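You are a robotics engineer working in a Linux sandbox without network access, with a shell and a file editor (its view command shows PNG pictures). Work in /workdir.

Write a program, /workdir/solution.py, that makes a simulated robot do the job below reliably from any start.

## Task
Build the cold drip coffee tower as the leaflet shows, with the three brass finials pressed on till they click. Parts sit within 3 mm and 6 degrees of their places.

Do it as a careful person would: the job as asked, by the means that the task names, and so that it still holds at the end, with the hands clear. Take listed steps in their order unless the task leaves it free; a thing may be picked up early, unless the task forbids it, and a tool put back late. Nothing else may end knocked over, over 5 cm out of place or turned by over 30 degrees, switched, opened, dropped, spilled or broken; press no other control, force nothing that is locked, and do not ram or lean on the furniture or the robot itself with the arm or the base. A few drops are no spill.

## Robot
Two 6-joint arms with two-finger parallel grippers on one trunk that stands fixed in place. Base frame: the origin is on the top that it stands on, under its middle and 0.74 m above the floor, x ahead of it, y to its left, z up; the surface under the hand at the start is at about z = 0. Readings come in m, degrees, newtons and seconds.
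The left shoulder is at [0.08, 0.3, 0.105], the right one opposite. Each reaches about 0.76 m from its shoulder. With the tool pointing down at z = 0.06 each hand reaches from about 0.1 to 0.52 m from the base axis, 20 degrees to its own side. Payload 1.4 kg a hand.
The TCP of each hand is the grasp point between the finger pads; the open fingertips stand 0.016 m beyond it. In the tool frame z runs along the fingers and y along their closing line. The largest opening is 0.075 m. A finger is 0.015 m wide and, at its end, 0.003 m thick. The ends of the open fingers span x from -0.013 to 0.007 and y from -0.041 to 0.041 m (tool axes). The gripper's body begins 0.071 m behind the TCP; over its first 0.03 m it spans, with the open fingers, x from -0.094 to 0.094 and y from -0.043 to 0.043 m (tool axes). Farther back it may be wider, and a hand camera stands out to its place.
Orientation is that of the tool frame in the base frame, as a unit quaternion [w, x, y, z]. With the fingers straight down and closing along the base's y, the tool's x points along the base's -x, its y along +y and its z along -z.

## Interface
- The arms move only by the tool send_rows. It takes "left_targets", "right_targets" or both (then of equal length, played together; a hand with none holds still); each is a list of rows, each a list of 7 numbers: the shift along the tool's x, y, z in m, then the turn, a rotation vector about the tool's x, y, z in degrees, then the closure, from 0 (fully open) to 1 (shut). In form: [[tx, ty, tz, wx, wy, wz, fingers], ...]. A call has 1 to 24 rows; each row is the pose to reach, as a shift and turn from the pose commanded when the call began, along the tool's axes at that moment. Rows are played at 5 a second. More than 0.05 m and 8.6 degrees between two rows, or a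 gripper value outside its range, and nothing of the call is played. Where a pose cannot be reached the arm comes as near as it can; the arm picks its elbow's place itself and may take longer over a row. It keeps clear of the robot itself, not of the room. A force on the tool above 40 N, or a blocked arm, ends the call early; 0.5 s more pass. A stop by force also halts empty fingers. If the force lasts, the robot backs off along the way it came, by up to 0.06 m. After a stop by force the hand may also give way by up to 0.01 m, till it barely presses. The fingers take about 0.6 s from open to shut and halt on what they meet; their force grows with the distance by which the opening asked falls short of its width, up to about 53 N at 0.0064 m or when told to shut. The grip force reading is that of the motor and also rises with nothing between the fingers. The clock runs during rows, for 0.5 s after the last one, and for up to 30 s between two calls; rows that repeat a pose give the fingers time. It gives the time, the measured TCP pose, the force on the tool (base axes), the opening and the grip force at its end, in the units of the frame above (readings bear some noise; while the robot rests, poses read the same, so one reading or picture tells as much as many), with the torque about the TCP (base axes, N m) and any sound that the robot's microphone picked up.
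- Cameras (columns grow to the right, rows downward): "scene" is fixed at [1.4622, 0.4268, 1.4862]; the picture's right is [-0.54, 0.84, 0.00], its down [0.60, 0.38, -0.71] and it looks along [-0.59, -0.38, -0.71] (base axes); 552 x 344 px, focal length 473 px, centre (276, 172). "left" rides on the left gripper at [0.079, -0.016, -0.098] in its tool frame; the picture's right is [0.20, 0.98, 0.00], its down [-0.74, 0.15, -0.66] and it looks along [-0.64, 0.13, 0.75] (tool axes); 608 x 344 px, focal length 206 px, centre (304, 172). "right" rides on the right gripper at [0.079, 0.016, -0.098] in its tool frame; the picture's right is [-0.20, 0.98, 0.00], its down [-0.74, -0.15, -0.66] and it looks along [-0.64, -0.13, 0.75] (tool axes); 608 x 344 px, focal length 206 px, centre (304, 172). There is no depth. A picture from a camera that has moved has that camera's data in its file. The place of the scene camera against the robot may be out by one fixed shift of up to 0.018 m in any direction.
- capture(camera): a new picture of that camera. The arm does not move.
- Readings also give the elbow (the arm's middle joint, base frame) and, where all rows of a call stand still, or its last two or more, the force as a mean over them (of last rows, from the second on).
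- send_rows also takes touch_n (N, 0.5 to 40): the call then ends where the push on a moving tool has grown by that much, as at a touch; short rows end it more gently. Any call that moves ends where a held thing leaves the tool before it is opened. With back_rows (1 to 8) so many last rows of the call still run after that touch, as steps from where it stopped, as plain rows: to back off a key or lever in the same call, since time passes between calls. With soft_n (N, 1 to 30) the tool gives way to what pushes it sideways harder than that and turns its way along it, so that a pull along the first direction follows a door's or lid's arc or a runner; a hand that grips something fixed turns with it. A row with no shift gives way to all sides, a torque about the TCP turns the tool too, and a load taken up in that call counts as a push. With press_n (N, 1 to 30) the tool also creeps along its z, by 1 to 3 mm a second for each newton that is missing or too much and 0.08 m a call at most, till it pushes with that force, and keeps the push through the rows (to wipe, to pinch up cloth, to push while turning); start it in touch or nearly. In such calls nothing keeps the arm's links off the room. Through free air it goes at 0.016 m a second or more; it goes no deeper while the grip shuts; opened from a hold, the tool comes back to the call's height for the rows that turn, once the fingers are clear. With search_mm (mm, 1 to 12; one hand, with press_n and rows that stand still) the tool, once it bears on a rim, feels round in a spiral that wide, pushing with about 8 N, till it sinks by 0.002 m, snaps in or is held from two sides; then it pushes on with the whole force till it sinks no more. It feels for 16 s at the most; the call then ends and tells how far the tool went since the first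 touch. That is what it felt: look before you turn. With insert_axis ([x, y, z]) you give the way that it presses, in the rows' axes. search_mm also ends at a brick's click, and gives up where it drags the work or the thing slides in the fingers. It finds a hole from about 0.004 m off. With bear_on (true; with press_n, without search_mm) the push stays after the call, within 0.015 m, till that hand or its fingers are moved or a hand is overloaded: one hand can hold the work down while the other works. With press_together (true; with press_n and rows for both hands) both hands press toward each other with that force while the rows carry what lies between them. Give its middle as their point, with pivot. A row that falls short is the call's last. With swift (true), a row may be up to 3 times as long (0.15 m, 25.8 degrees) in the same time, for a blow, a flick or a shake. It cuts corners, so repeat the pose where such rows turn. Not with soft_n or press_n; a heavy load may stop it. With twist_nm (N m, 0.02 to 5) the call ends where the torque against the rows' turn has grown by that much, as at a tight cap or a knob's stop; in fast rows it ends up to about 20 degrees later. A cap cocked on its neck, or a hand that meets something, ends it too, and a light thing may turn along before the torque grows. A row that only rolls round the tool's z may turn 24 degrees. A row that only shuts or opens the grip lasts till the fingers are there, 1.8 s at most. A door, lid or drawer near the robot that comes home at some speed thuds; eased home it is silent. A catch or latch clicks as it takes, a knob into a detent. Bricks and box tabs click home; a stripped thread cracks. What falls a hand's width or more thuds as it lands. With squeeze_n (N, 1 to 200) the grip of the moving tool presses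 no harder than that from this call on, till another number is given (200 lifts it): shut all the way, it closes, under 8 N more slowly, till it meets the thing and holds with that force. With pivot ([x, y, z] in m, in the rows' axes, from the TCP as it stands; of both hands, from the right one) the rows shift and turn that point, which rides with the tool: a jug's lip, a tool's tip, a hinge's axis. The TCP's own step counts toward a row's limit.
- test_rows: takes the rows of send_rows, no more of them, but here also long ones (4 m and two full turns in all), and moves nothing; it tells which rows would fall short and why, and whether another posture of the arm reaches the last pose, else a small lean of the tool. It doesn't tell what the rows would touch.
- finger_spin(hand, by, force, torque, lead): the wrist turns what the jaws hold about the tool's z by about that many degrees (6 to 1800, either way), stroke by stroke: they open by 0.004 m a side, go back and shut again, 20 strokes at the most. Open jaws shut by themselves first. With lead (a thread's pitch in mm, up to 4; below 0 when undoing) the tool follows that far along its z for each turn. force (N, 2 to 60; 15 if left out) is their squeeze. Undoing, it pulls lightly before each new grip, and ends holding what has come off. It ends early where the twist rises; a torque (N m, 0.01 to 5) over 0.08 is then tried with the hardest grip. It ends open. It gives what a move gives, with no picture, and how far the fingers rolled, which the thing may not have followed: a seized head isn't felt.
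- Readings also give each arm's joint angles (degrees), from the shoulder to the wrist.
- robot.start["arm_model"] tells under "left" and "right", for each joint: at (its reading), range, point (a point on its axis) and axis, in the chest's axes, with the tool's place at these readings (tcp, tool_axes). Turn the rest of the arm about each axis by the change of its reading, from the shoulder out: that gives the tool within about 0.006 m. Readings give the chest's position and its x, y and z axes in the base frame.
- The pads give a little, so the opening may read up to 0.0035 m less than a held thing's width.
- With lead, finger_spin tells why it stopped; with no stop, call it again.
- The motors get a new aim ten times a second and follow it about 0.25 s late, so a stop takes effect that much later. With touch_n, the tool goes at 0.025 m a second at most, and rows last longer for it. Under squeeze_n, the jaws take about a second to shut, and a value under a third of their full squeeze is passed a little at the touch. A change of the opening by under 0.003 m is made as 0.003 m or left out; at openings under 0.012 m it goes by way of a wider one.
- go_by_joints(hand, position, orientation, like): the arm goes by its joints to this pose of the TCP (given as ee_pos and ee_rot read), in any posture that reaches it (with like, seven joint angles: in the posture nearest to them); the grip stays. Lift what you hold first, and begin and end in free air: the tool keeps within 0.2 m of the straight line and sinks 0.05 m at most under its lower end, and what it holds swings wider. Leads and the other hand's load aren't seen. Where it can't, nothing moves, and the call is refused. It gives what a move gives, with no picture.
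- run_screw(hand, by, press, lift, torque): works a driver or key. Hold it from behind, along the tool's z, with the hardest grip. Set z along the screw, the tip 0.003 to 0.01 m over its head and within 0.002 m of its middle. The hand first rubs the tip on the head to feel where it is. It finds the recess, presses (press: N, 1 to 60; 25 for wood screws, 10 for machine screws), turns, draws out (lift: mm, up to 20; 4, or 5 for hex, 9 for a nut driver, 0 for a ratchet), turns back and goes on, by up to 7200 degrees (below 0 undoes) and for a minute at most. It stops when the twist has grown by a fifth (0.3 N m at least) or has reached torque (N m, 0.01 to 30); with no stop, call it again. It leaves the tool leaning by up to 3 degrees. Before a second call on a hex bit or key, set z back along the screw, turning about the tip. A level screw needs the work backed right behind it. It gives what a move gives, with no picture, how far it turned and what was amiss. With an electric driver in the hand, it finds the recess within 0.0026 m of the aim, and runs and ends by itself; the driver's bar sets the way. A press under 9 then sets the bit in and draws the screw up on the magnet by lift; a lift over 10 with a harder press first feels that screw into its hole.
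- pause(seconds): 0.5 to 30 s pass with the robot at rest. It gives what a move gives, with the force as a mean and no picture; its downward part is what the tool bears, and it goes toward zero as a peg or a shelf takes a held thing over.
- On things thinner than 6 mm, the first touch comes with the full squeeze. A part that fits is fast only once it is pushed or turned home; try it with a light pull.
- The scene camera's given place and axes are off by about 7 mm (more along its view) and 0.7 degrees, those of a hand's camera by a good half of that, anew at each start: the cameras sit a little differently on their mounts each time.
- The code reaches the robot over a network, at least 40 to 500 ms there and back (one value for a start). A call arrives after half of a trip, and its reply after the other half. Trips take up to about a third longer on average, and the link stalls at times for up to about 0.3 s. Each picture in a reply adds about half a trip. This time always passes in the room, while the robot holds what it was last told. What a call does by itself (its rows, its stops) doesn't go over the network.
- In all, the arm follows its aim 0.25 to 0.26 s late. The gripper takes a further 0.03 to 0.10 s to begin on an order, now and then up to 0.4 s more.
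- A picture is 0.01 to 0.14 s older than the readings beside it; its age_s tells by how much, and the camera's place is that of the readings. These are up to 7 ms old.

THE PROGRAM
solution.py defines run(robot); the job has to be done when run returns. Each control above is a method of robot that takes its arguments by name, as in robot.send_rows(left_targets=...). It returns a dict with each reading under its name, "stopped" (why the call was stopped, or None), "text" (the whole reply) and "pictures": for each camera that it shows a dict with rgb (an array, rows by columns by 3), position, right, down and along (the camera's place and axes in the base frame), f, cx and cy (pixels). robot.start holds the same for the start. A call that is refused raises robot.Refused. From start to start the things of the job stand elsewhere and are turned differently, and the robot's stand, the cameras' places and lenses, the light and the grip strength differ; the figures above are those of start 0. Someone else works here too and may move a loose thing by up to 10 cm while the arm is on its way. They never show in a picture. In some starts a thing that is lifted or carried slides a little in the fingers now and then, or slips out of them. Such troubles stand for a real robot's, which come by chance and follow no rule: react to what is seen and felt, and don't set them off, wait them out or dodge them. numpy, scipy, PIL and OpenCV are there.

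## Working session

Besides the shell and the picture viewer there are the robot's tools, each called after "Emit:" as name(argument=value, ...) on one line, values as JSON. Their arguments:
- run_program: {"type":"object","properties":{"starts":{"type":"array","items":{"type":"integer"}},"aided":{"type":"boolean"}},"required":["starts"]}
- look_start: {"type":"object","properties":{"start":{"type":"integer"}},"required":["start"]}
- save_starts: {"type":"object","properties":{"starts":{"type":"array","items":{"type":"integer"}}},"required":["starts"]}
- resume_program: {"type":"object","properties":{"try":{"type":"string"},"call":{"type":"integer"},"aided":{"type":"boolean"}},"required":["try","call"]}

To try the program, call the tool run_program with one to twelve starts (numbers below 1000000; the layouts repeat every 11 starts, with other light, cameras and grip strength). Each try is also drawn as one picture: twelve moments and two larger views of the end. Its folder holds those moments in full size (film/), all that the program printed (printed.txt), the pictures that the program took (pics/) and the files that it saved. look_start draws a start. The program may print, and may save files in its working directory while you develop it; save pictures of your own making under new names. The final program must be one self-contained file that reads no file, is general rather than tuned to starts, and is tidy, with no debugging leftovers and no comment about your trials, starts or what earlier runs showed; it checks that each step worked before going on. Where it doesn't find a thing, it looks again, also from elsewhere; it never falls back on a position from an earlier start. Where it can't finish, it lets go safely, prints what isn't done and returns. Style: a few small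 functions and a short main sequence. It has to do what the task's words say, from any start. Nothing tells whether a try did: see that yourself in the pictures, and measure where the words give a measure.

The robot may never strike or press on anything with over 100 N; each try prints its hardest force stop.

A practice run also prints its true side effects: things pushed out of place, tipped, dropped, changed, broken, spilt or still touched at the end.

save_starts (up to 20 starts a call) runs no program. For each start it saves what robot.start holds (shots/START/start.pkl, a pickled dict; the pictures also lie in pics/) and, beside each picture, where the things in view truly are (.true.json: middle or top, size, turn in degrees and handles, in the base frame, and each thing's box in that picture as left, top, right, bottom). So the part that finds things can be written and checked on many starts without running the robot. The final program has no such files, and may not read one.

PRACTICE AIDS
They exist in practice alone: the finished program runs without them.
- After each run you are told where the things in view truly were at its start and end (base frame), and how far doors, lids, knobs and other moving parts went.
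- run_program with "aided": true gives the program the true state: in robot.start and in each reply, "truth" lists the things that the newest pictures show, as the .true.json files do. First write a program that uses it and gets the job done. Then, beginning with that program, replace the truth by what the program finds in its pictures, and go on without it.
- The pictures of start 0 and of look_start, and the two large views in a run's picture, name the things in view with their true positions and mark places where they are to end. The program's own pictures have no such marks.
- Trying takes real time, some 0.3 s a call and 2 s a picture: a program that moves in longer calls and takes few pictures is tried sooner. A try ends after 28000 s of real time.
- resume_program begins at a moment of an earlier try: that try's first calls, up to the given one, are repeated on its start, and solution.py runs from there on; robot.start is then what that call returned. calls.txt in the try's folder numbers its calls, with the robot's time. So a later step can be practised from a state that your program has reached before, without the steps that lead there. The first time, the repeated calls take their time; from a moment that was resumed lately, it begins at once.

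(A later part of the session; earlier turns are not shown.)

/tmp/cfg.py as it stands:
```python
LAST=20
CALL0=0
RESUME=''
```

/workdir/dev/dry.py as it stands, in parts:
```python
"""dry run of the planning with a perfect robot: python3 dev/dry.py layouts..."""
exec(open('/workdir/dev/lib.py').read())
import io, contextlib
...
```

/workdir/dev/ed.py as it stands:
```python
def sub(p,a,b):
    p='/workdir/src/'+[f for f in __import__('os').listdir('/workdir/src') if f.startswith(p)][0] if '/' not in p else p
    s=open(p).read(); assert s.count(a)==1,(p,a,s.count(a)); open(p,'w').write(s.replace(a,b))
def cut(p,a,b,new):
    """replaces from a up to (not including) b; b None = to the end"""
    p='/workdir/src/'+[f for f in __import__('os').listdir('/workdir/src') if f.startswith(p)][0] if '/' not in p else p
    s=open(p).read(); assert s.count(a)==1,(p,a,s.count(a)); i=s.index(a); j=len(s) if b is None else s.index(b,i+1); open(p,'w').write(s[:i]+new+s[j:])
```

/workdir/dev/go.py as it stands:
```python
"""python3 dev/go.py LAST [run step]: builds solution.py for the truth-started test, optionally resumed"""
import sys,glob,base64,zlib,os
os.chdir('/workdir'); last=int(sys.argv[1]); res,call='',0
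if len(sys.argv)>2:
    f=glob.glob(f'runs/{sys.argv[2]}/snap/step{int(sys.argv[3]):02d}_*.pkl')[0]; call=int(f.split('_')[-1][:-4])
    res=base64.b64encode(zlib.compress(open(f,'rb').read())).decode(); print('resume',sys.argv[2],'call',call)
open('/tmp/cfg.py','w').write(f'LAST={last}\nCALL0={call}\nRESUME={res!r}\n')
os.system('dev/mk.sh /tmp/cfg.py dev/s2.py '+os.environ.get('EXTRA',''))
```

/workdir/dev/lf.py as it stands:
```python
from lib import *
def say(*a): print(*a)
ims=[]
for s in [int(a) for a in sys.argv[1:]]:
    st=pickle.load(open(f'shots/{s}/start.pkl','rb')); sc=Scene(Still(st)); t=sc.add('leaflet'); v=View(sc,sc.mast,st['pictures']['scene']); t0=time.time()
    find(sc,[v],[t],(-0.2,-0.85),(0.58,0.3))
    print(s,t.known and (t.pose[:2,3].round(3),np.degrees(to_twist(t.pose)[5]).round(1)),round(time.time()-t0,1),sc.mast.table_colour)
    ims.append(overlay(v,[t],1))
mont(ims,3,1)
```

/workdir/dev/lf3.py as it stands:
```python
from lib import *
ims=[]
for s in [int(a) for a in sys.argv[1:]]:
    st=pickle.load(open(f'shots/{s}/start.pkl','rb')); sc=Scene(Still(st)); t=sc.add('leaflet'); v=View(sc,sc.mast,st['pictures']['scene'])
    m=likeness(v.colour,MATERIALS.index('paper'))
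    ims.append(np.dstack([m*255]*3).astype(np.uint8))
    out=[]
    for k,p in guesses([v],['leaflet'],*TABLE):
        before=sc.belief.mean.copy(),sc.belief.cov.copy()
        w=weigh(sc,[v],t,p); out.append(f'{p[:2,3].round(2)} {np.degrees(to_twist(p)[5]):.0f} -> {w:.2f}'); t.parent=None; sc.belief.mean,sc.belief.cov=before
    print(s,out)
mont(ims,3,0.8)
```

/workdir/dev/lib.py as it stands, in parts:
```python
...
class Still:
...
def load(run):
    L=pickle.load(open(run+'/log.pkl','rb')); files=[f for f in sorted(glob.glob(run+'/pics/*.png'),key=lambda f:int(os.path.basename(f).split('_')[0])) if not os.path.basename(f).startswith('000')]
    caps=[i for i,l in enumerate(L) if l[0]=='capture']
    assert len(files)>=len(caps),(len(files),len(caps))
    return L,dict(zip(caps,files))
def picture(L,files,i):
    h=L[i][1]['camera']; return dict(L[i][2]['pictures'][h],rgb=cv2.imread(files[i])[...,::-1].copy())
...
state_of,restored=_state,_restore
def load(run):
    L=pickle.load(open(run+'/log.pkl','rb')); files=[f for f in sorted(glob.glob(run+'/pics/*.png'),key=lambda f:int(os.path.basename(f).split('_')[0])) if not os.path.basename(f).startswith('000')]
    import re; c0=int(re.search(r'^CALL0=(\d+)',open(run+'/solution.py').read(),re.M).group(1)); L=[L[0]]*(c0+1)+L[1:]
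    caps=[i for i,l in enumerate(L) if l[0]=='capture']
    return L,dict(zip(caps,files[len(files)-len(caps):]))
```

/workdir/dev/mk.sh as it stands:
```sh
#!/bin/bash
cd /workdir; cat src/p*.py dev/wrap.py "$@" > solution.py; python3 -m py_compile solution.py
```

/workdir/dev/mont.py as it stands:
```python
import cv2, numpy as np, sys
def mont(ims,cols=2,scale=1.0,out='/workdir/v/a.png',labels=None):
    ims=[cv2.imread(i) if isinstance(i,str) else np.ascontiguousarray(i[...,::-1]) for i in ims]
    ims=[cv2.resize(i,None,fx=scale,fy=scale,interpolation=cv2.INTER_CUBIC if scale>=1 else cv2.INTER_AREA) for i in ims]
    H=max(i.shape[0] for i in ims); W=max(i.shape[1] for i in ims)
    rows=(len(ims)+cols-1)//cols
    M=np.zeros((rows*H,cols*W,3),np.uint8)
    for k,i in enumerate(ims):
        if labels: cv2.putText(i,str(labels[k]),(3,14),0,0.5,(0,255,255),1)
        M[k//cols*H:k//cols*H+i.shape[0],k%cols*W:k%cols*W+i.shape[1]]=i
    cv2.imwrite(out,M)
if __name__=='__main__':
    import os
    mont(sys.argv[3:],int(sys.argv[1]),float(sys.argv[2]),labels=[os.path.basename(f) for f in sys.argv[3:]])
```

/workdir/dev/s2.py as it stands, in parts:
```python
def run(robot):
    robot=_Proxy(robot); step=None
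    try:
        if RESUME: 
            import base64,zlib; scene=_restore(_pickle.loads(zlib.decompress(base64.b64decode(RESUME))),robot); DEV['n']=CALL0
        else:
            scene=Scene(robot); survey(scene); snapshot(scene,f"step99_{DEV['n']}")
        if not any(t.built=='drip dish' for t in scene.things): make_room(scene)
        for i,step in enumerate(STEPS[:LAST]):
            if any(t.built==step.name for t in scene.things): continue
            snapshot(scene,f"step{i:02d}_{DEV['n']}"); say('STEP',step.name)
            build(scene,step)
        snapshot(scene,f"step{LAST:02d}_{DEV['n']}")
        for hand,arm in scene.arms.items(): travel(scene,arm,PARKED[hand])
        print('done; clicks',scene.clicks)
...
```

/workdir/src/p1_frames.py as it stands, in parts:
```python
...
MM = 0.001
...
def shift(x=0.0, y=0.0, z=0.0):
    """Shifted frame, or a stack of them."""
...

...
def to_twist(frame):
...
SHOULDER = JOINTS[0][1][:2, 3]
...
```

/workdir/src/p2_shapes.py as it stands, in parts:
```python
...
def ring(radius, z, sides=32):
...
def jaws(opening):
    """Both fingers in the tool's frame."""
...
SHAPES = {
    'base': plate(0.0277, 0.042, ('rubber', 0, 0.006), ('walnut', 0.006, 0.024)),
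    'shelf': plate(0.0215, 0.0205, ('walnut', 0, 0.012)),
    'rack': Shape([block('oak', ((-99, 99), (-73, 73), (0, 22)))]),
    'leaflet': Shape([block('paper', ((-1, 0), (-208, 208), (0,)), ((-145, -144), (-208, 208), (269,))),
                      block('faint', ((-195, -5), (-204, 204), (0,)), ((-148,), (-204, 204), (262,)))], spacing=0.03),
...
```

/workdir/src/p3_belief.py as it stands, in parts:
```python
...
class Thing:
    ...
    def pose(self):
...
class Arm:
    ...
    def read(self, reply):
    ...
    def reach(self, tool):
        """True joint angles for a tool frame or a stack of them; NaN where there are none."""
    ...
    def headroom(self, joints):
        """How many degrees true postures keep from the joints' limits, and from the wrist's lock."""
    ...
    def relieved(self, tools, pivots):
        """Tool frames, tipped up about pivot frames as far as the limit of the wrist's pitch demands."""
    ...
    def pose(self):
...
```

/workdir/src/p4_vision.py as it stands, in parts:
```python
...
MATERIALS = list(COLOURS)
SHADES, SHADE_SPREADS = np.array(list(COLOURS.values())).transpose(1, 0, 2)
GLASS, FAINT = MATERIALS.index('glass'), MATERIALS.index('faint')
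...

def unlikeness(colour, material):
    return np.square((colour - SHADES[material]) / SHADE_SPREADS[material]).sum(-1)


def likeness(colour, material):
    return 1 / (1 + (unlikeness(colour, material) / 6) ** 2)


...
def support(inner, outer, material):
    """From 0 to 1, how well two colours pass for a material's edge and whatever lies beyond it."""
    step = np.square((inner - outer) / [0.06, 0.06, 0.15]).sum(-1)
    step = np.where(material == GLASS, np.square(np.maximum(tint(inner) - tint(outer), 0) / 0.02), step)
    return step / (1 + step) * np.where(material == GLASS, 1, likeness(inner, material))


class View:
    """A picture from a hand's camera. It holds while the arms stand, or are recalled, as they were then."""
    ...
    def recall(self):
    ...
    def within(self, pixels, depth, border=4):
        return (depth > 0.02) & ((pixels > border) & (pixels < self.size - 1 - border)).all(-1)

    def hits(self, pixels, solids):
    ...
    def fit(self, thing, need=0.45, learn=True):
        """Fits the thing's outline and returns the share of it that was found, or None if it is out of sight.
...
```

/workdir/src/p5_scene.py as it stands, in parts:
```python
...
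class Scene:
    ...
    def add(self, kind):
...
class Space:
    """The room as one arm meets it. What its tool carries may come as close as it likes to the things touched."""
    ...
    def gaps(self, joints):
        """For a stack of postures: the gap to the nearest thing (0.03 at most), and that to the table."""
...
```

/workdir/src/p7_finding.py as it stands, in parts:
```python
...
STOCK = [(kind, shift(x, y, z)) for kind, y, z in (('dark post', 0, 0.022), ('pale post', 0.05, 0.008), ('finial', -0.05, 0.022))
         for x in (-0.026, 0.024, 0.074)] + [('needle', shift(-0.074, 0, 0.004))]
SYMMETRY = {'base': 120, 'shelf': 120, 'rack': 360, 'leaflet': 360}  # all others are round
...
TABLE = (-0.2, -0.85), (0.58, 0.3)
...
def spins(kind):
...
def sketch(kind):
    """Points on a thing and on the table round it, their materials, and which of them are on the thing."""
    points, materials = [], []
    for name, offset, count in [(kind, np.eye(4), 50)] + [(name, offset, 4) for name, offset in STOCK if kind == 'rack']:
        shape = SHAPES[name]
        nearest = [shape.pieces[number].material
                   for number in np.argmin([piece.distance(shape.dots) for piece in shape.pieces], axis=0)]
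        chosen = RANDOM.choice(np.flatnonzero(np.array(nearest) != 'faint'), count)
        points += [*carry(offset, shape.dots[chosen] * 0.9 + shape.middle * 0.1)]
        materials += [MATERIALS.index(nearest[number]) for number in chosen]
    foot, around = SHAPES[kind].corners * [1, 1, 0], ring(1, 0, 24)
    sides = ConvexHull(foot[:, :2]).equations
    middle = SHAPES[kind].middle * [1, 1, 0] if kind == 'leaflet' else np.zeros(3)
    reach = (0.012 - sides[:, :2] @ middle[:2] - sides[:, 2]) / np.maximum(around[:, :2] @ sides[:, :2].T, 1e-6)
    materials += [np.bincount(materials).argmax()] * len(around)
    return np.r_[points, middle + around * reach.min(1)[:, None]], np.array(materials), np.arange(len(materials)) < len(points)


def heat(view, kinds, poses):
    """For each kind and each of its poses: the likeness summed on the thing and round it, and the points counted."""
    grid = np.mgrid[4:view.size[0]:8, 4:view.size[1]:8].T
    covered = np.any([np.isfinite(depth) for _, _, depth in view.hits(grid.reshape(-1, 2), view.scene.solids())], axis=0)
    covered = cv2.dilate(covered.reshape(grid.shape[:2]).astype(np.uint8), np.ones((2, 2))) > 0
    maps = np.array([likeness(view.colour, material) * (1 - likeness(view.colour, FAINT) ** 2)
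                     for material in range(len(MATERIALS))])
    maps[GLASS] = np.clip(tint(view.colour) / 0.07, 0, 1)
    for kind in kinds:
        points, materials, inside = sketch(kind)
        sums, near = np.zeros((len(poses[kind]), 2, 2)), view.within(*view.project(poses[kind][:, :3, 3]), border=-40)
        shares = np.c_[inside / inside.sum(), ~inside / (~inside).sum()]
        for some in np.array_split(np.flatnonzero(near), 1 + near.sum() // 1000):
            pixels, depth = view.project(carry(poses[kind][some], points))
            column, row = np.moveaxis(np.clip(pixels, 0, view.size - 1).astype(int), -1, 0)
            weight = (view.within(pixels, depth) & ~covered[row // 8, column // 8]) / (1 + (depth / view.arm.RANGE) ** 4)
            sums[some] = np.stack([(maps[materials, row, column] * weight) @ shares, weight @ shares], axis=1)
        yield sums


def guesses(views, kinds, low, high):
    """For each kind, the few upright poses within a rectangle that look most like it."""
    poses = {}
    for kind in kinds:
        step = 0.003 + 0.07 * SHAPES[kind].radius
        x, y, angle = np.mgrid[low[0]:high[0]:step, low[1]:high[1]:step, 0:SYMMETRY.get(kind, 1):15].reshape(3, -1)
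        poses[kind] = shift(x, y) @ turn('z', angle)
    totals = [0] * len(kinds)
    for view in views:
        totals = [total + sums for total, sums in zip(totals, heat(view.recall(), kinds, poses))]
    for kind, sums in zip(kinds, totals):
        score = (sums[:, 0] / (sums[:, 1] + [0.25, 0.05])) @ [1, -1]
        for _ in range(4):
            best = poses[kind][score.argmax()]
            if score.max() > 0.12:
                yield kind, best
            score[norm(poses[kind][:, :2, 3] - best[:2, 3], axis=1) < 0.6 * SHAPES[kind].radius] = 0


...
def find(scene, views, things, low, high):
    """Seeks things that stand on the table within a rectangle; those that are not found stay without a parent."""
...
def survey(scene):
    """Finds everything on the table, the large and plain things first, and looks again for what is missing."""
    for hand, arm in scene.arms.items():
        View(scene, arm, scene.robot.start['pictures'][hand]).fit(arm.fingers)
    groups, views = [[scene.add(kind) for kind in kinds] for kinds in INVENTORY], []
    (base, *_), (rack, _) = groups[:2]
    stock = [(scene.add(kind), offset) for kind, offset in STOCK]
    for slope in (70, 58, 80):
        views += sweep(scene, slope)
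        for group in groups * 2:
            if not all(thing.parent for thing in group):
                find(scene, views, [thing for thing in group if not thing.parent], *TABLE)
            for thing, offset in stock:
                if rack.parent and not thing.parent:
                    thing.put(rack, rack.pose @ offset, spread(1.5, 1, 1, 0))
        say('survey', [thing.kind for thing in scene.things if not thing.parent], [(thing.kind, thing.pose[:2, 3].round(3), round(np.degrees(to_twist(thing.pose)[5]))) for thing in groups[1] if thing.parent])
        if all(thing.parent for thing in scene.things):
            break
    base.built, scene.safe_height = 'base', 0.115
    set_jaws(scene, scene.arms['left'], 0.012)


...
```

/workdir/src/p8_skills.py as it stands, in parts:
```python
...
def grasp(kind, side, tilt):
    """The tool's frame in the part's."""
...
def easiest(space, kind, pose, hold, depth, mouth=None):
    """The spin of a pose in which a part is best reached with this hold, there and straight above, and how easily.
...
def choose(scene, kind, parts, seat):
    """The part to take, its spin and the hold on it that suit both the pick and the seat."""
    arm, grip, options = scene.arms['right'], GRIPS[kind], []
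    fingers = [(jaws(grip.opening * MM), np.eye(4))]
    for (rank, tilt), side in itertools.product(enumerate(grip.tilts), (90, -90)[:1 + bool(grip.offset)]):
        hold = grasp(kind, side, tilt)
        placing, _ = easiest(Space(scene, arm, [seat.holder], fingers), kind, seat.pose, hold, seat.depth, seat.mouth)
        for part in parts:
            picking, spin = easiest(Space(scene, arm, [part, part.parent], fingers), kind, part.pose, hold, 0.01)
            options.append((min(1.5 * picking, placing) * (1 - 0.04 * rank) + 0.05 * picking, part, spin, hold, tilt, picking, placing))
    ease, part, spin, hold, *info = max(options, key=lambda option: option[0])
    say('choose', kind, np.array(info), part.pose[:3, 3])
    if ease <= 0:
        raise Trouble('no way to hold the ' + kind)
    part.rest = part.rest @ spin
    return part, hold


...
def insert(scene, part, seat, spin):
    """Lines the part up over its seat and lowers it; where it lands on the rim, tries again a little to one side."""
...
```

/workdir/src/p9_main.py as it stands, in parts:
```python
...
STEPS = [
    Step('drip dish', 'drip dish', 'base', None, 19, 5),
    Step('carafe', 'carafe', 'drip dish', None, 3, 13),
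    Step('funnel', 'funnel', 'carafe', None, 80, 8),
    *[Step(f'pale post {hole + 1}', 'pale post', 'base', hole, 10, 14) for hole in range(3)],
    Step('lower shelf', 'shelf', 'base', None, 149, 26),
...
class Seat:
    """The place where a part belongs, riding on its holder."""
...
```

View /workdir/v/a.png

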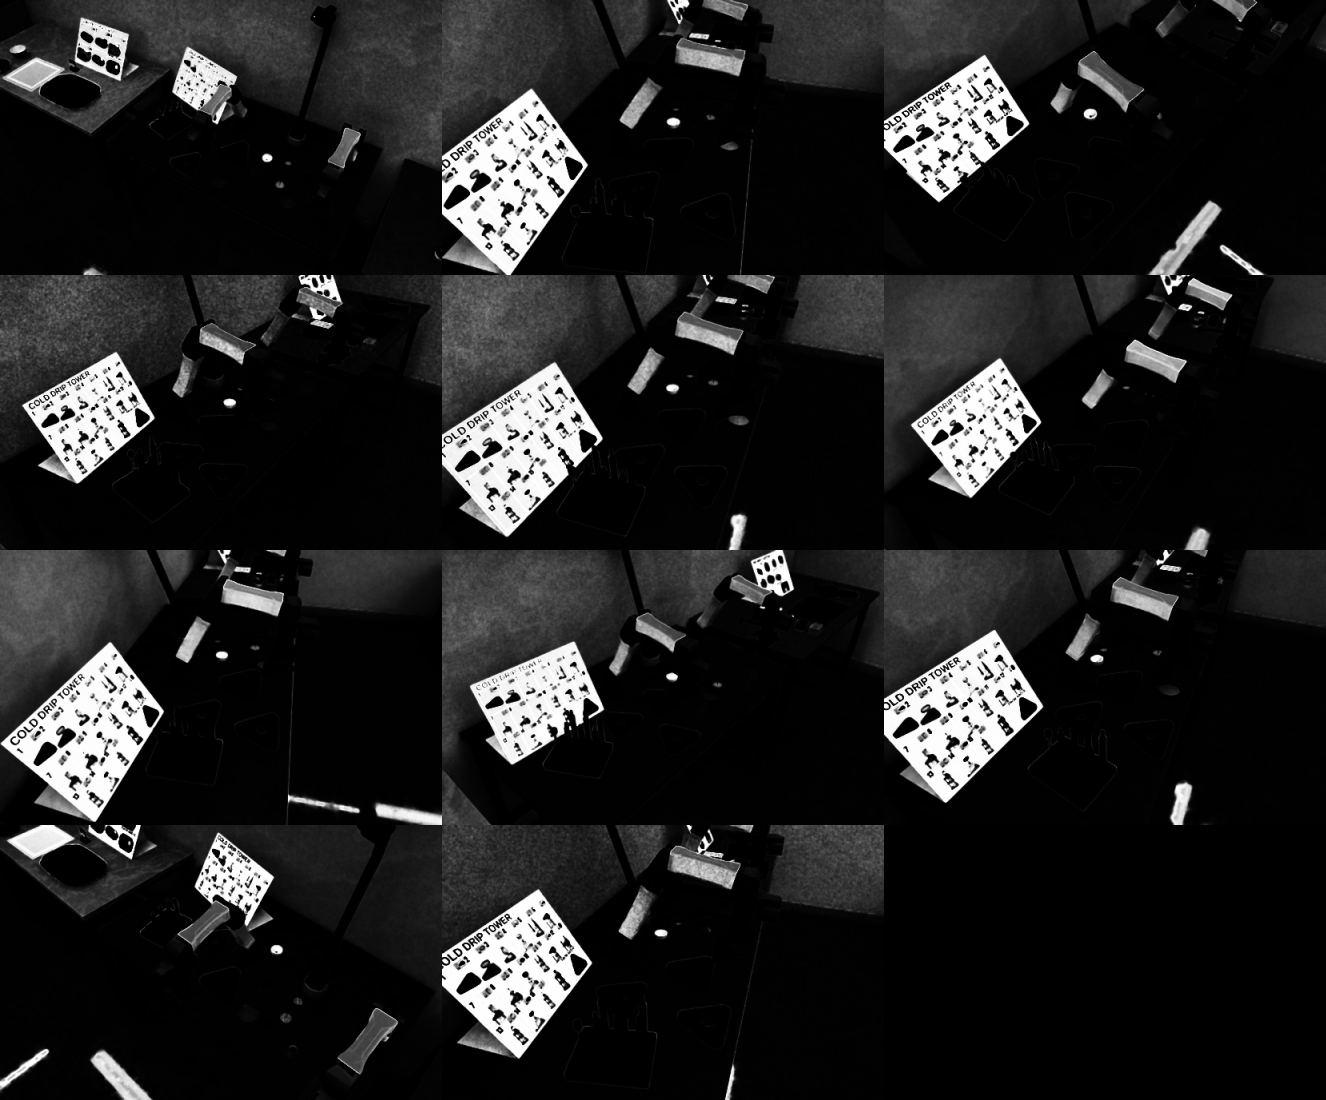

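```bash
cd /workdir; export OMP_NUM_THREADS=1 OPENBLAS_NUM_THREADS=1; cat > /tmp/e.py <<'EOF'
import sys; sys.path.insert(0,'/workdir/dev')
from ed import *
cut('p7',"    foot, around = SHAPES[kind].corners","\n\ndef heat","""    if kind == 'leaflet':
        face = SHAPES[kind].pieces[0]
        around = face.middle + 1.15 * (np.linspace(*face.ends, 5).reshape(-1, 3) - face.middle)
        around = around[abs((around - face.middle) / (face.corners.max(0) - face.middle)).max(1) > 1.1]
    else:
        sides, around = ConvexHull(SHAPES[kind].corners[:, :2]).equations, ring(1, 0, 24)
        around *= ((0.012 - sides[:, 2]) / np.maximum(around[:, :2] @ sides[:, :2].T, 1e-6)).min(1)[:, None]
    materials += [np.bincount(materials).argmax()] * len(around)
    return np.r_[points, around], np.array(materials), np.arange(len(materials)) < len(points)
""")
EOF
python3 /tmp/e.py; python3 dev/lf3.py 0 1 2 3 4 5 6 7 8 9 10; python3 dev/lf.py 0 1 2 3 4 5 6 7 8 9 10
```

```text
0 ['[ 0.08 -0.63] -15 -> 0.84', '[ 0.06 -0.46] 75 -> 0.11', '[-0.09 -0.68] -150 -> 0.16', '[ 0.25 -0.63] -30 -> 0.36']
1 ['[ 0.02 -0.66] -15 -> 0.93', '[-0.2  -0.57] 120 -> 0.18', '[-0.05 -0.48] 15 -> 0.36', '[-0.11 -0.85] -75 -> 0.16']
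2 ['[-0.03 -0.57] 0 -> 0.77', '[-0.2  -0.55] 150 -> 0.19', '[-0.11 -0.33] 75 -> 0.21', '[-0.18 -0.72] 150 -> 0.20']
3 ['[-0.07 -0.37] 45 -> 0.15', '[ 0.08 -0.57] 15 -> 0.89', '[-0.2  -0.57] 150 -> 0.20', '[ 0.1  -0.76] -165 -> 0.24']
4 ['[ 0.04 -0.66] -15 -> 0.87', '[-0.01 -0.83] -45 -> 0.18', '[-0.14 -0.68] 180 -> 0.39', '[-0.05 -0.42] 30 -> 0.20']
5 ['[-0.07 -0.59] 0 -> 0.91', '[-0.09 -0.76] -105 -> 0.26', '[-0.14 -0.42] 30 -> 0.17', '[ 0.08 -0.74] -45 -> 0.06']
6 ['[ 0.06 -0.7 ] 0 -> 0.93', '[-0.05 -0.42] 30 -> 0.19', '[-0.18 -0.63] 135 -> 0.20', '[-0.09 -0.79] 105 -> 0.18']
7 ['[ 0.1  -0.63] 0 -> 0.87', '[-0.16 -0.57] 165 -> 0.70', '[ 0.02 -0.4 ] 45 -> 0.23', '[ 0.15 -0.83] -90 -> 0.19']
8 ['[ 0.04 -0.68] -15 -> 0.87', '[-0.01 -0.85] -60 -> 0.15', '[-0.03 -0.48] 15 -> 0.37', '[-0.18 -0.66] 150 -> 0.20']
9 ['[-0.11 -0.61] 0 -> 0.86', '[-0.2  -0.42] 120 -> 0.18', '[-0.07 -0.81] -45 -> 0.18', '[ 0.04 -0.5 ] 0 -> 0.17']
10 ['[-0.03 -0.57] 0 -> 0.93', '[-0.09 -0.81] -45 -> 0.16', '[-0.09 -0.42] 15 -> 0.51', '[-0.2  -0.59] 120 -> 0.17']
0 (array([ 0.082, -0.632]), np.float64(-13.6)) 0.8 [ 93.4268 114.3016 131.0855]
1 (array([-0.007, -0.645]), np.float64(-0.7)) 1.0 [ 88.6975 100.5643 117.0217]
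2 (array([-0.012, -0.585]), np.float64(5.4)) 0.9 [ 85.1134  98.1878 113.7094]
3 (array([ 0.054, -0.583]), np.float64(8.9)) 0.9 [ 70.0486  84.9848 100.4866]
4 (array([ 0.026, -0.666]), np.float64(-7.1)) 1.0 [ 99.4187 111.7905 127.5946]
5 (array([-0.076, -0.598]), np.float64(3.4)) 1.0 [103.1771 122.6101 145.212 ]
6 (array([ 0.041, -0.692]), np.float64(-4.4)) 0.9 [ 91.0064 107.5233 129.1636]
7 (array([ 0.109, -0.637]), np.float64(-2.4)) 0.9 [ 76.068   89.8891 103.076 ]
8 (array([ 0.031, -0.687]), np.float64(-5.7)) 1.0 [ 81.0735  94.1357 114.4082]
9 (array([-0.1  , -0.609]), np.float64(-11.6)) 0.8 [ 89.0164 100.1891 119.6426]
10 (array([-0.027, -0.572]), np.float64(3.8)) 0.9 [ 77.5995  91.8266 109.5972]
```

```bash
cd /workdir; export OMP_NUM_THREADS=1 OPENBLAS_NUM_THREADS=1; cat > /tmp/e.py <<'EOF'
import sys; sys.path.insert(0,'/workdir/dev')
from ed import *
sub('p7',"""    (base, *_), (rack, _) = groups[:2]
    stock = [(scene.add(kind), offset) for kind, offset in STOCK]
""","""    (base, *_), (rack, leaflet) = groups[:2]
    stock = [(scene.add(kind), offset) for kind, offset in STOCK]
    find(scene, [View(scene, scene.mast, scene.robot.start['pictures']['scene'])], [leaflet], *TABLE)
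""")
sub('p7',"""        views += sweep(scene, slope)
""","""        views += sweep(scene, slope)
        refit(views, [leaflet])
""")
sub('p7',"""    for view in views:
        view.recall()
        for thing in things:
            if thing.parent:
                view.fit(thing, need=0.6)
""","""    refit(views, things)


def refit(views, things):
    for view, thing in itertools.product(views, things):
        if thing.known:
            view.recall().fit(thing, need=0.6)
""")
EOF
python3 /tmp/e.py; cat > dev/sur.py <<'EOF'
"""replays the first sweep of a run through survey(): python3 dev/sur.py run"""
from lib import *
import resource
def say(*a): print(*a) if a[0]!='find' else None
run='runs/'+sys.argv[1]; L,files=load(run); caps=sorted(files)
sc=Scene(Still(L[0][2])); n=[0]
end=int(glob.glob(run+'/snap/step99*')[0].split('_')[-1][:-4])
def sweep(scene,slope):
    out=[]
    if n[0]: raise SystemExit('second sweep wanted')
    n[0]=1; seen_left=False
    for i in range(1,end):
        name,kw,r=L[i]
        if name=='capture' and kw['camera']=='right' and seen_left: break
        if 'right_ee_pos' in r:
            for a in sc.arms.values(): a.read(r)
        if name=='capture': out.append(View(sc,sc.arms[kw['camera']],picture(L,files,i))); seen_left|=kw['camera']=='left'
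    return out
def set_jaws(*a): pass
t0=time.time(); survey(sc); print(time.time()-t0,'s', resource.getrusage(0).ru_maxrss/1e3,'MB')
EOF
for r in 021_start11 021_start13 021_start18; do python3 dev/sur.py $r; done
cat > /tmp/d.py <<'EOF'
exec(open('/workdir/dev/lib.py').read())
sc=restored(pickle.load(open(glob.glob('runs/021_start11/snap/step13_*')[0],'rb')))
for t in sc.things:
    if t.known and t.kind in SYMMETRY: print(t.kind,t.built,t.pose[:3,3],np.degrees(to_twist(t.pose)[5]).round())
arm=sc.arms['right']; part=[t for t in sc.things if t.kind=='shelf' and not t.built][0]
fingers=[(jaws(0.049),np.eye(4))]
for tilt in (25,30,35,40,43):
  for side in (90,-90):
    hold=grasp('shelf',side,tilt); sp=Space(sc,arm,[part],fingers); o=[]
    for spin in spins('shelf'):
        up=shift(z=np.array([0,0.014,0.03]))@part.pose@spin@hold; tools=arm.relieved(up,up); j=arm.reach(tools)
        g=sp.gaps(np.nan_to_num(j)); o.append(f'[h{arm.headroom(j).min():.0f} g{g[0].min()*1000:.0f} z{g[1].min()*1000:.0f} J{j[0].round().astype(int).tolist()}]')
    seat=Seat([t for t in sc.things if t.built=='lower shelf'][0],STEPS[13])
    print(tilt,side,round(easiest(Space(sc,arm,[seat.holder],fingers),'shelf',seat.pose,hold,seat.depth,seat.mouth)[0],2),*o)
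EOF
python3 /tmp/d.py 2>&1 | grep -v Warn; grep choose runs/021_start11/say.txt | grep shelf
```

```text
base base [ 0.2809 -0.2189  0.    ] -82.0
shelf lower shelf [ 0.2818 -0.2187  0.1461] -82.0
shelf None [ 0.2376 -0.4384  0.    ] 57.0
rack None [ 0.2532 -0.6475  0.    ] -13.0
leaflet None [ 0.0597 -0.6325  0.    ] -15.0
25 90 -0.49 [h-48 g30 z2 J[-48, 9, 119, 76, 96, 166]] [h41 g3 z2 J[-28, -7, 134, 41, 112, 62]] [h31 g9 z2 J[-46, -21, 144, 49, 66, -72]]
25 -90 -1.58 [h31 g17 z2 J[-53, -20, 145, 31, 81, -18]] [h-14 g30 z2 J[-41, 9, 119, 69, 70, -131]] [h-10 g30 z2 J[-27, -6, 134, 67, 110, 128]]
30 90 0.23 [h-49 g30 z2 J[-47, 14, 115, 80, 97, 168]] [h39 g-3 z2 J[-25, -8, 136, 40, 117, 65]] [h30 g-0 z2 J[-51, -21, 145, 49, 60, -77]]
30 -90 -1.21 [h26 g11 z2 J[-54, -25, 149, 27, 79, -19]] [h-18 g26 z2 J[-44, 12, 116, 73, 68, -135]] [h-14 g30 z2 J[-24, -2, 132, 70, 113, 133]]
35 90 0.88 [h-51 g24 z2 J[-46, 18, 111, 85, 97, 169]] [h37 g-6 z2 J[-21, -9, 138, 38, 123, 68]] [h29 g-4 z2 J[-56, -21, 146, 50, 55, -82]]
35 -90 -0.88 [h22 g6 z2 J[-56, -29, 154, 23, 76, -19]] [h-22 g14 z2 J[-46, 16, 113, 77, 65, -139]] [h-19 g30 z2 J[-21, 2, 129, 73, 115, 137]]
40 90 1.07 [h-52 g16 z2 J[-45, 23, 107, 89, 98, 170]] [h36 g-7 z2 J[-17, -9, 140, 37, 128, 71]] [h29 g-12 z2 J[-61, -19, 147, 51, 50, -88]]
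40 -90 -0.58 [h18 g9 z2 J[-58, -34, 158, 19, 74, -20]] [h-25 g1 z2 J[-48, 20, 110, 81, 63, -143]] [h-24 g30 z2 J[-18, 6, 127, 77, 117, 142]]
43 90 1.15 [h-52 g15 z1 J[-45, 24, 106, 90, 98, 171]] [h35 g-8 z2 J[-15, -9, 141, 37, 132, 73]] [h26 g-17 z2 J[-64, -18, 147, 52, 47, -92]]
43 -90 -0.43 [h15 g8 z2 J[-60, -37, 160, 17, 72, -20]] [h-28 g-6 z2 J[-49, 23, 108, 84, 62, -145]] [h-26 g25 z2 J[-17, 9, 125, 79, 118, 145]]
[226 359s 357r] choose shelf [25.      1.1559  1.1434] [ 0.4547 -0.4013  0.    ]
[480 685s 609r] choose shelf [30.     -0.001   0.2294] [ 0.2376 -0.4384  0.    ]Traceback (most recent call last):
  File "/workdir/dev/sur.py", line 20, in <module>
    t0=time.time(); survey(sc); print(time.time()-t0,'s', resource.getrusage(0).ru_maxrss/1e3,'MB')
                    ~~~~~~^^^^
  File "/workdir/src/p7_finding.py", line 144, in survey
    views += sweep(scene, slope)
             ~~~~~^^^^^^^^^^^^^^
  File "/workdir/src/p7_finding.py", line 130, in sweep
    views += look_at(scene, scene.arms[hand], spots, 0.4, slope)
             ~~~~~~~^^^^^^^^^^^^^^^^^^^^^^^^^^^^^^^^^^^^^^^^^^^^
  File "/workdir/src/p7_finding.py", line 119, in look_at
    travel(scene, arm, viewpoint(Space(scene, arm), spot, distance, slope - 200 * spot[2]))
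    ~~~~~~^^^^^^^^^^^^^^^^^^^^^^^^^^^^^^^^^^^^^^^^^^^^^^^^^^^^^^^^^^^^^^^^^^^^^^^^^^^^^^^^^
  File "/workdir/src/p6_motion.py", line 36, in travel
    send(scene, arm, [arm.reading_for(fine[row]) + lag * (1 - row / len(fine)) for row in [*rows, len(fine) - 1]])
    ~~~~^^^^^^^^^^^^^^^^^^^^^^^^^^^^^^^^^^^^^^^^^^^^^^^^^^^^^^^^^^^^^^^^^^^^^^^^^^^^^^^^^^^^^^^^^^^^^^^^^^^^^^^^^^
  File "/workdir/src/p6_motion.py", line 13, in send
    reply = scene.robot.send_rows(**{arm.hand + '_targets': rows}, **options)
            ^^^^^^^^^^^^^^^^^^^^^
AttributeError: 'Still' object has no attribute 'send_rows'
Traceback (most recent call last):
  File "/workdir/dev/sur.py", line 20, in <module>
    t0=time.time(); survey(sc); print(time.time()-t0,'s', resource.getrusage(0).ru_maxrss/1e3,'MB')
                    ~~~~~~^^^^
  File "/workdir/src/p7_finding.py", line 144, in survey
    views += sweep(scene, slope)
             ~~~~~^^^^^^^^^^^^^^
  File "/workdir/src/p7_finding.py", line 130, in sweep
    views += look_at(scene, scene.arms[hand], spots, 0.4, slope)
             ~~~~~~~^^^^^^^^^^^^^^^^^^^^^^^^^^^^^^^^^^^^^^^^^^^^
  File "/workdir/src/p7_finding.py", line 119, in look_at
    travel(scene, arm, viewpoint(Space(scene, arm), spot, distance, slope - 200 * spot[2]))
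    ~~~~~~^^^^^^^^^^^^^^^^^^^^^^^^^^^^^^^^^^^^^^^^^^^^^^^^^^^^^^^^^^^^^^^^^^^^^^^^^^^^^^^^^
  File "/workdir/src/p6_motion.py", line 36, in travel
    send(scene, arm, [arm.reading_for(fine[row]) + lag * (1 - row / len(fine)) for row in [*rows, len(fine) - 1]])
    ~~~~^^^^^^^^^^^^^^^^^^^^^^^^^^^^^^^^^^^^^^^^^^^^^^^^^^^^^^^^^^^^^^^^^^^^^^^^^^^^^^^^^^^^^^^^^^^^^^^^^^^^^^^^^^
  File "/workdir/src/p6_motion.py", line 13, in send
    reply = scene.robot.send_rows(**{arm.hand + '_targets': rows}, **options)
            ^^^^^^^^^^^^^^^^^^^^^
AttributeError: 'Still' object has no attribute 'send_rows'
Traceback (most recent call last):
  File "/workdir/dev/sur.py", line 20, in <module>
    t0=time.time(); survey(sc); print(time.time()-t0,'s', resource.getrusage(0).ru_maxrss/1e3,'MB')
                    ~~~~~~^^^^
  File "/workdir/src/p7_finding.py", line 144, in survey
    views += sweep(scene, slope)
             ~~~~~^^^^^^^^^^^^^^
  File "/workdir/src/p7_finding.py", line 130, in sweep
    views += look_at(scene, scene.arms[hand], spots, 0.4, slope)
             ~~~~~~~^^^^^^^^^^^^^^^^^^^^^^^^^^^^^^^^^^^^^^^^^^^^
  File "/workdir/src/p7_finding.py", line 119, in look_at
    travel(scene, arm, viewpoint(Space(scene, arm), spot, distance, slope - 200 * spot[2]))
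    ~~~~~~^^^^^^^^^^^^^^^^^^^^^^^^^^^^^^^^^^^^^^^^^^^^^^^^^^^^^^^^^^^^^^^^^^^^^^^^^^^^^^^^^
  File "/workdir/src/p6_motion.py", line 36, in travel
    send(scene, arm, [arm.reading_for(fine[row]) + lag * (1 - row / len(fine)) for row in [*rows, len(fine) - 1]])
    ~~~~^^^^^^^^^^^^^^^^^^^^^^^^^^^^^^^^^^^^^^^^^^^^^^^^^^^^^^^^^^^^^^^^^^^^^^^^^^^^^^^^^^^^^^^^^^^^^^^^^^^^^^^^^^
  File "/workdir/src/p6_motion.py", line 13, in send
    reply = scene.robot.send_rows(**{arm.hand + '_targets': rows}, **options)
            ^^^^^^^^^^^^^^^^^^^^^
AttributeError: 'Still' object has no attribute 'send_rows'
```

```bash
cd /workdir; export OMP_NUM_THREADS=1 OPENBLAS_NUM_THREADS=1; sed -i "s/^from lib import \*/exec(open('\/workdir\/dev\/lib.py').read())/" dev/sur.py; for r in 021_start11 021_start13 021_start18; do python3 dev/sur.py $r 2>&1 | tail -5; done; free -m; grep -n "finial 3" -A14 runs/021_start13/say.txt | cut -c1-220 | head -30
```

```text
survey [] [('rack', array([ 0.272, -0.656]), -12), ('leaflet', array([ 0.079, -0.627]), -14)]
34.46086549758911 s 251.196 MB
survey [] [('rack', array([ 0.163, -0.696]), 14), ('leaflet', array([-0.006, -0.584]), 5)]
30.081619024276733 s 255.224 MB
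survey [] [('rack', array([ 0.263, -0.666]), 30), ('leaflet', array([ 0.114, -0.625]), 0)]
29.967904329299927 s 241.644 MB
               total        used        free      shared  buff/cache   available
Mem:            3984         381        3418          13         409        3602
Swap:              0           0           0
219:[629 952s 771r] STEP finial 3
220-[630 956s 772r] choose finial [48.      0.7594  0.9985] [ 0.1488 -0.7347  0.0213]
221-[634 965s 776r] pick 0.92 [ 0.3 -1.2 40.7 -7.5 -2.1  4.5]
222-[636 967s 777r] pick 1.0 [ 0.1  1.  17.3  3.6  5.7 -5.1]
223-[638 970s 778r] closed 0.0204 [ 0.1  0.9 -1.2  1.4 -4.8 -2.6]
224-[640 972s 780r] lifted 0.0204 [0.72] [-1.5 -0.8  0.4 -0.1 -7.1  0.7]
225-[641 975s 782r] STOPPED stopped in row 10 (right hand): the held thing left the tool; the commanded pose is now the measured one
226-[641 975s 782r] TEXT heard: thud
227-[641 975s 782r] Traceback (most recent call last):
228-  File "solution.py", line 1523, in run
229-    build(scene,step)
230-    ~~~~~^^^^^^^^^^^^
231-  File "solution.py", line 1452, in build
232-    place(scene, part, seat)
233-    ~~~~~^^^^^^^^^^^^^^^^^^^
```

```bash
cd /workdir; export OMP_NUM_THREADS=1 OPENBLAS_NUM_THREADS=1; python3 -m cProfile -s cumtime dev/sur.py 021_start11 2>&1 | grep -E "p[0-9]_|method|cv2|built-in" | head -24 | cut -c1-150; cat runs/021_start12/printed.txt; tail -3 runs/021_start12/calls.txt | cut -c1-200; dmesg 2>/dev/null | tail -3; cat /sys/fs/cgroup/memory.events 2>/dev/null
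```

```text
    389/1    0.005    0.000   35.584   35.584 {built-in method builtins.exec}
        1    0.000    0.000   34.971   34.971 p7_finding.py:135(survey)
        6    0.006    0.001   34.436    5.739 p7_finding.py:91(find)
       58    0.075    0.001   25.549    0.440 p7_finding.py:62(guesses)
      172    4.433    0.026   25.356    0.147 p7_finding.py:42(heat)
   167903    8.193    0.000    8.193    0.000 {method 'reduce' of 'numpy.ufunc' objects}
      378    0.076    0.000    7.736    0.020 p4_vision.py:191(fit)
     3422    0.283    0.000    7.544    0.002 p4_vision.py:36(likeness)
       65    0.004    0.000    7.494    0.115 p7_finding.py:81(weigh)
     3422    3.284    0.001    7.261    0.002 p4_vision.py:32(unlikeness)
     5060    3.169    0.001    5.612    0.001 p4_vision.py:80(project)
     2050    0.267    0.000    4.581    0.002 p4_vision.py:99(contour)
     5060    1.293    0.000    4.572    0.001 p4_vision.py:85(within)
    22174    0.015    0.000    4.446    0.000 {method 'sum' of 'numpy.ndarray' objects}
    22174    0.008    0.000    4.432    0.000 _methods.py:49(_sum)
    11584    3.855    0.000    3.880    0.000 p1_frames.py:74(carry)
      268    0.198    0.001    3.432    0.013 p4_vision.py:157(rough_fit)
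     5060    0.006    0.000    3.279    0.001 {method 'all' of 'numpy.ndarray' objects}
     5064    0.004    0.000    3.273    0.001 _methods.py:66(_all)
     1662    0.196    0.000    2.919    0.002 p4_vision.py:124(unhidden)
     2096    0.074    0.000    2.499    0.001 p4_vision.py:153(backing)
    19299    0.372    0.000    2.273    0.000 p4_vision.py:88(hits)
     2096    0.395    0.000    1.726    0.001 p4_vision.py:45(support)
        7    0.000    0.000    1.582    0.226 p7_finding.py:108(refit)
25 58.6 s capture
26 64.2 s send_rows
27 65.2 s send_rows
```

```bash
cd /workdir; export OMP_NUM_THREADS=1 OPENBLAS_NUM_THREADS=1; cat > /tmp/e.py <<'EOF'
import sys; sys.path.insert(0,'/workdir/dev')
from ed import *
sub('p4',"""    return np.square((colour - SHADES[material]) / SHADE_SPREADS[material]).sum(-1)


def likeness(colour, material):
    return 1 / (1 + (unlikeness(colour, material) / 6) ** 2)
""","""    return 1 / (1 + (np.square((colour - SHADES[material]) / SHADE_SPREADS[material]) @ np.full(3, 1 / 6)) ** 2)
""")
sub('p4',"def unlikeness(","def likeness(")
sub('p4',"step = np.square((inner - outer) / [0.06, 0.06, 0.15]).sum(-1)","step = np.square(inner - outer) @ np.array([0.06, 0.06, 0.15]) ** -2")
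sub('p4',"""        return (depth > 0.02) & ((pixels > border) & (pixels < self.size - 1 - border)).all(-1)
""","""        inside = abs(pixels - (self.size - 1) / 2) < (self.size - 1) / 2 - border
        return (depth > 0.02) & inside[..., 0] & inside[..., 1]
""")
sub('p7',"""    maps = np.array([likeness(view.colour, material) * (1 - likeness(view.colour, FAINT) ** 2)
                     for material in range(len(MATERIALS))])
""","""    maps, not_table = np.zeros((len(MATERIALS), *view.size[::-1])), 1 - likeness(view.colour, FAINT) ** 2
    for material in {material for kind in kinds for material in sketch(kind)[1]}:
        maps[material] = likeness(view.colour, material) * not_table
""")
sub('p8',"""            options.append((min(1.5 * picking, placing) * (1 - 0.04 * rank) + 0.05 * picking, part, spin, hold, tilt, picking, placing))
""","""            ease = min(1.5 * picking, placing) * (1 - 0.04 * rank) + 0.05 * picking
            options.append((ease + (part is first and ease > 0.3), part, spin, hold, tilt, picking, placing))
""")
sub('p8',"""    fingers = [(jaws(grip.opening * MM), np.eye(4))]
    for (rank""","""    fingers = [(jaws(grip.opening * MM), np.eye(4))]
    first = kind == 'shelf' and min(parts, key=lambda part: norm(part.pose[:2, 3] - SHOULDER))
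    for (rank""")
EOF
python3 /tmp/e.py; grep -n unlikeness src/*; python3 dev/sur.py 021_start11 2>&1 | tail -2; python3 dev/go.py 20
```

```text
survey [] [('rack', array([ 0.271, -0.656]), -12), ('leaflet', array([ 0.078, -0.626]), -14)]
21.59425926208496 s 251.98 MB
```

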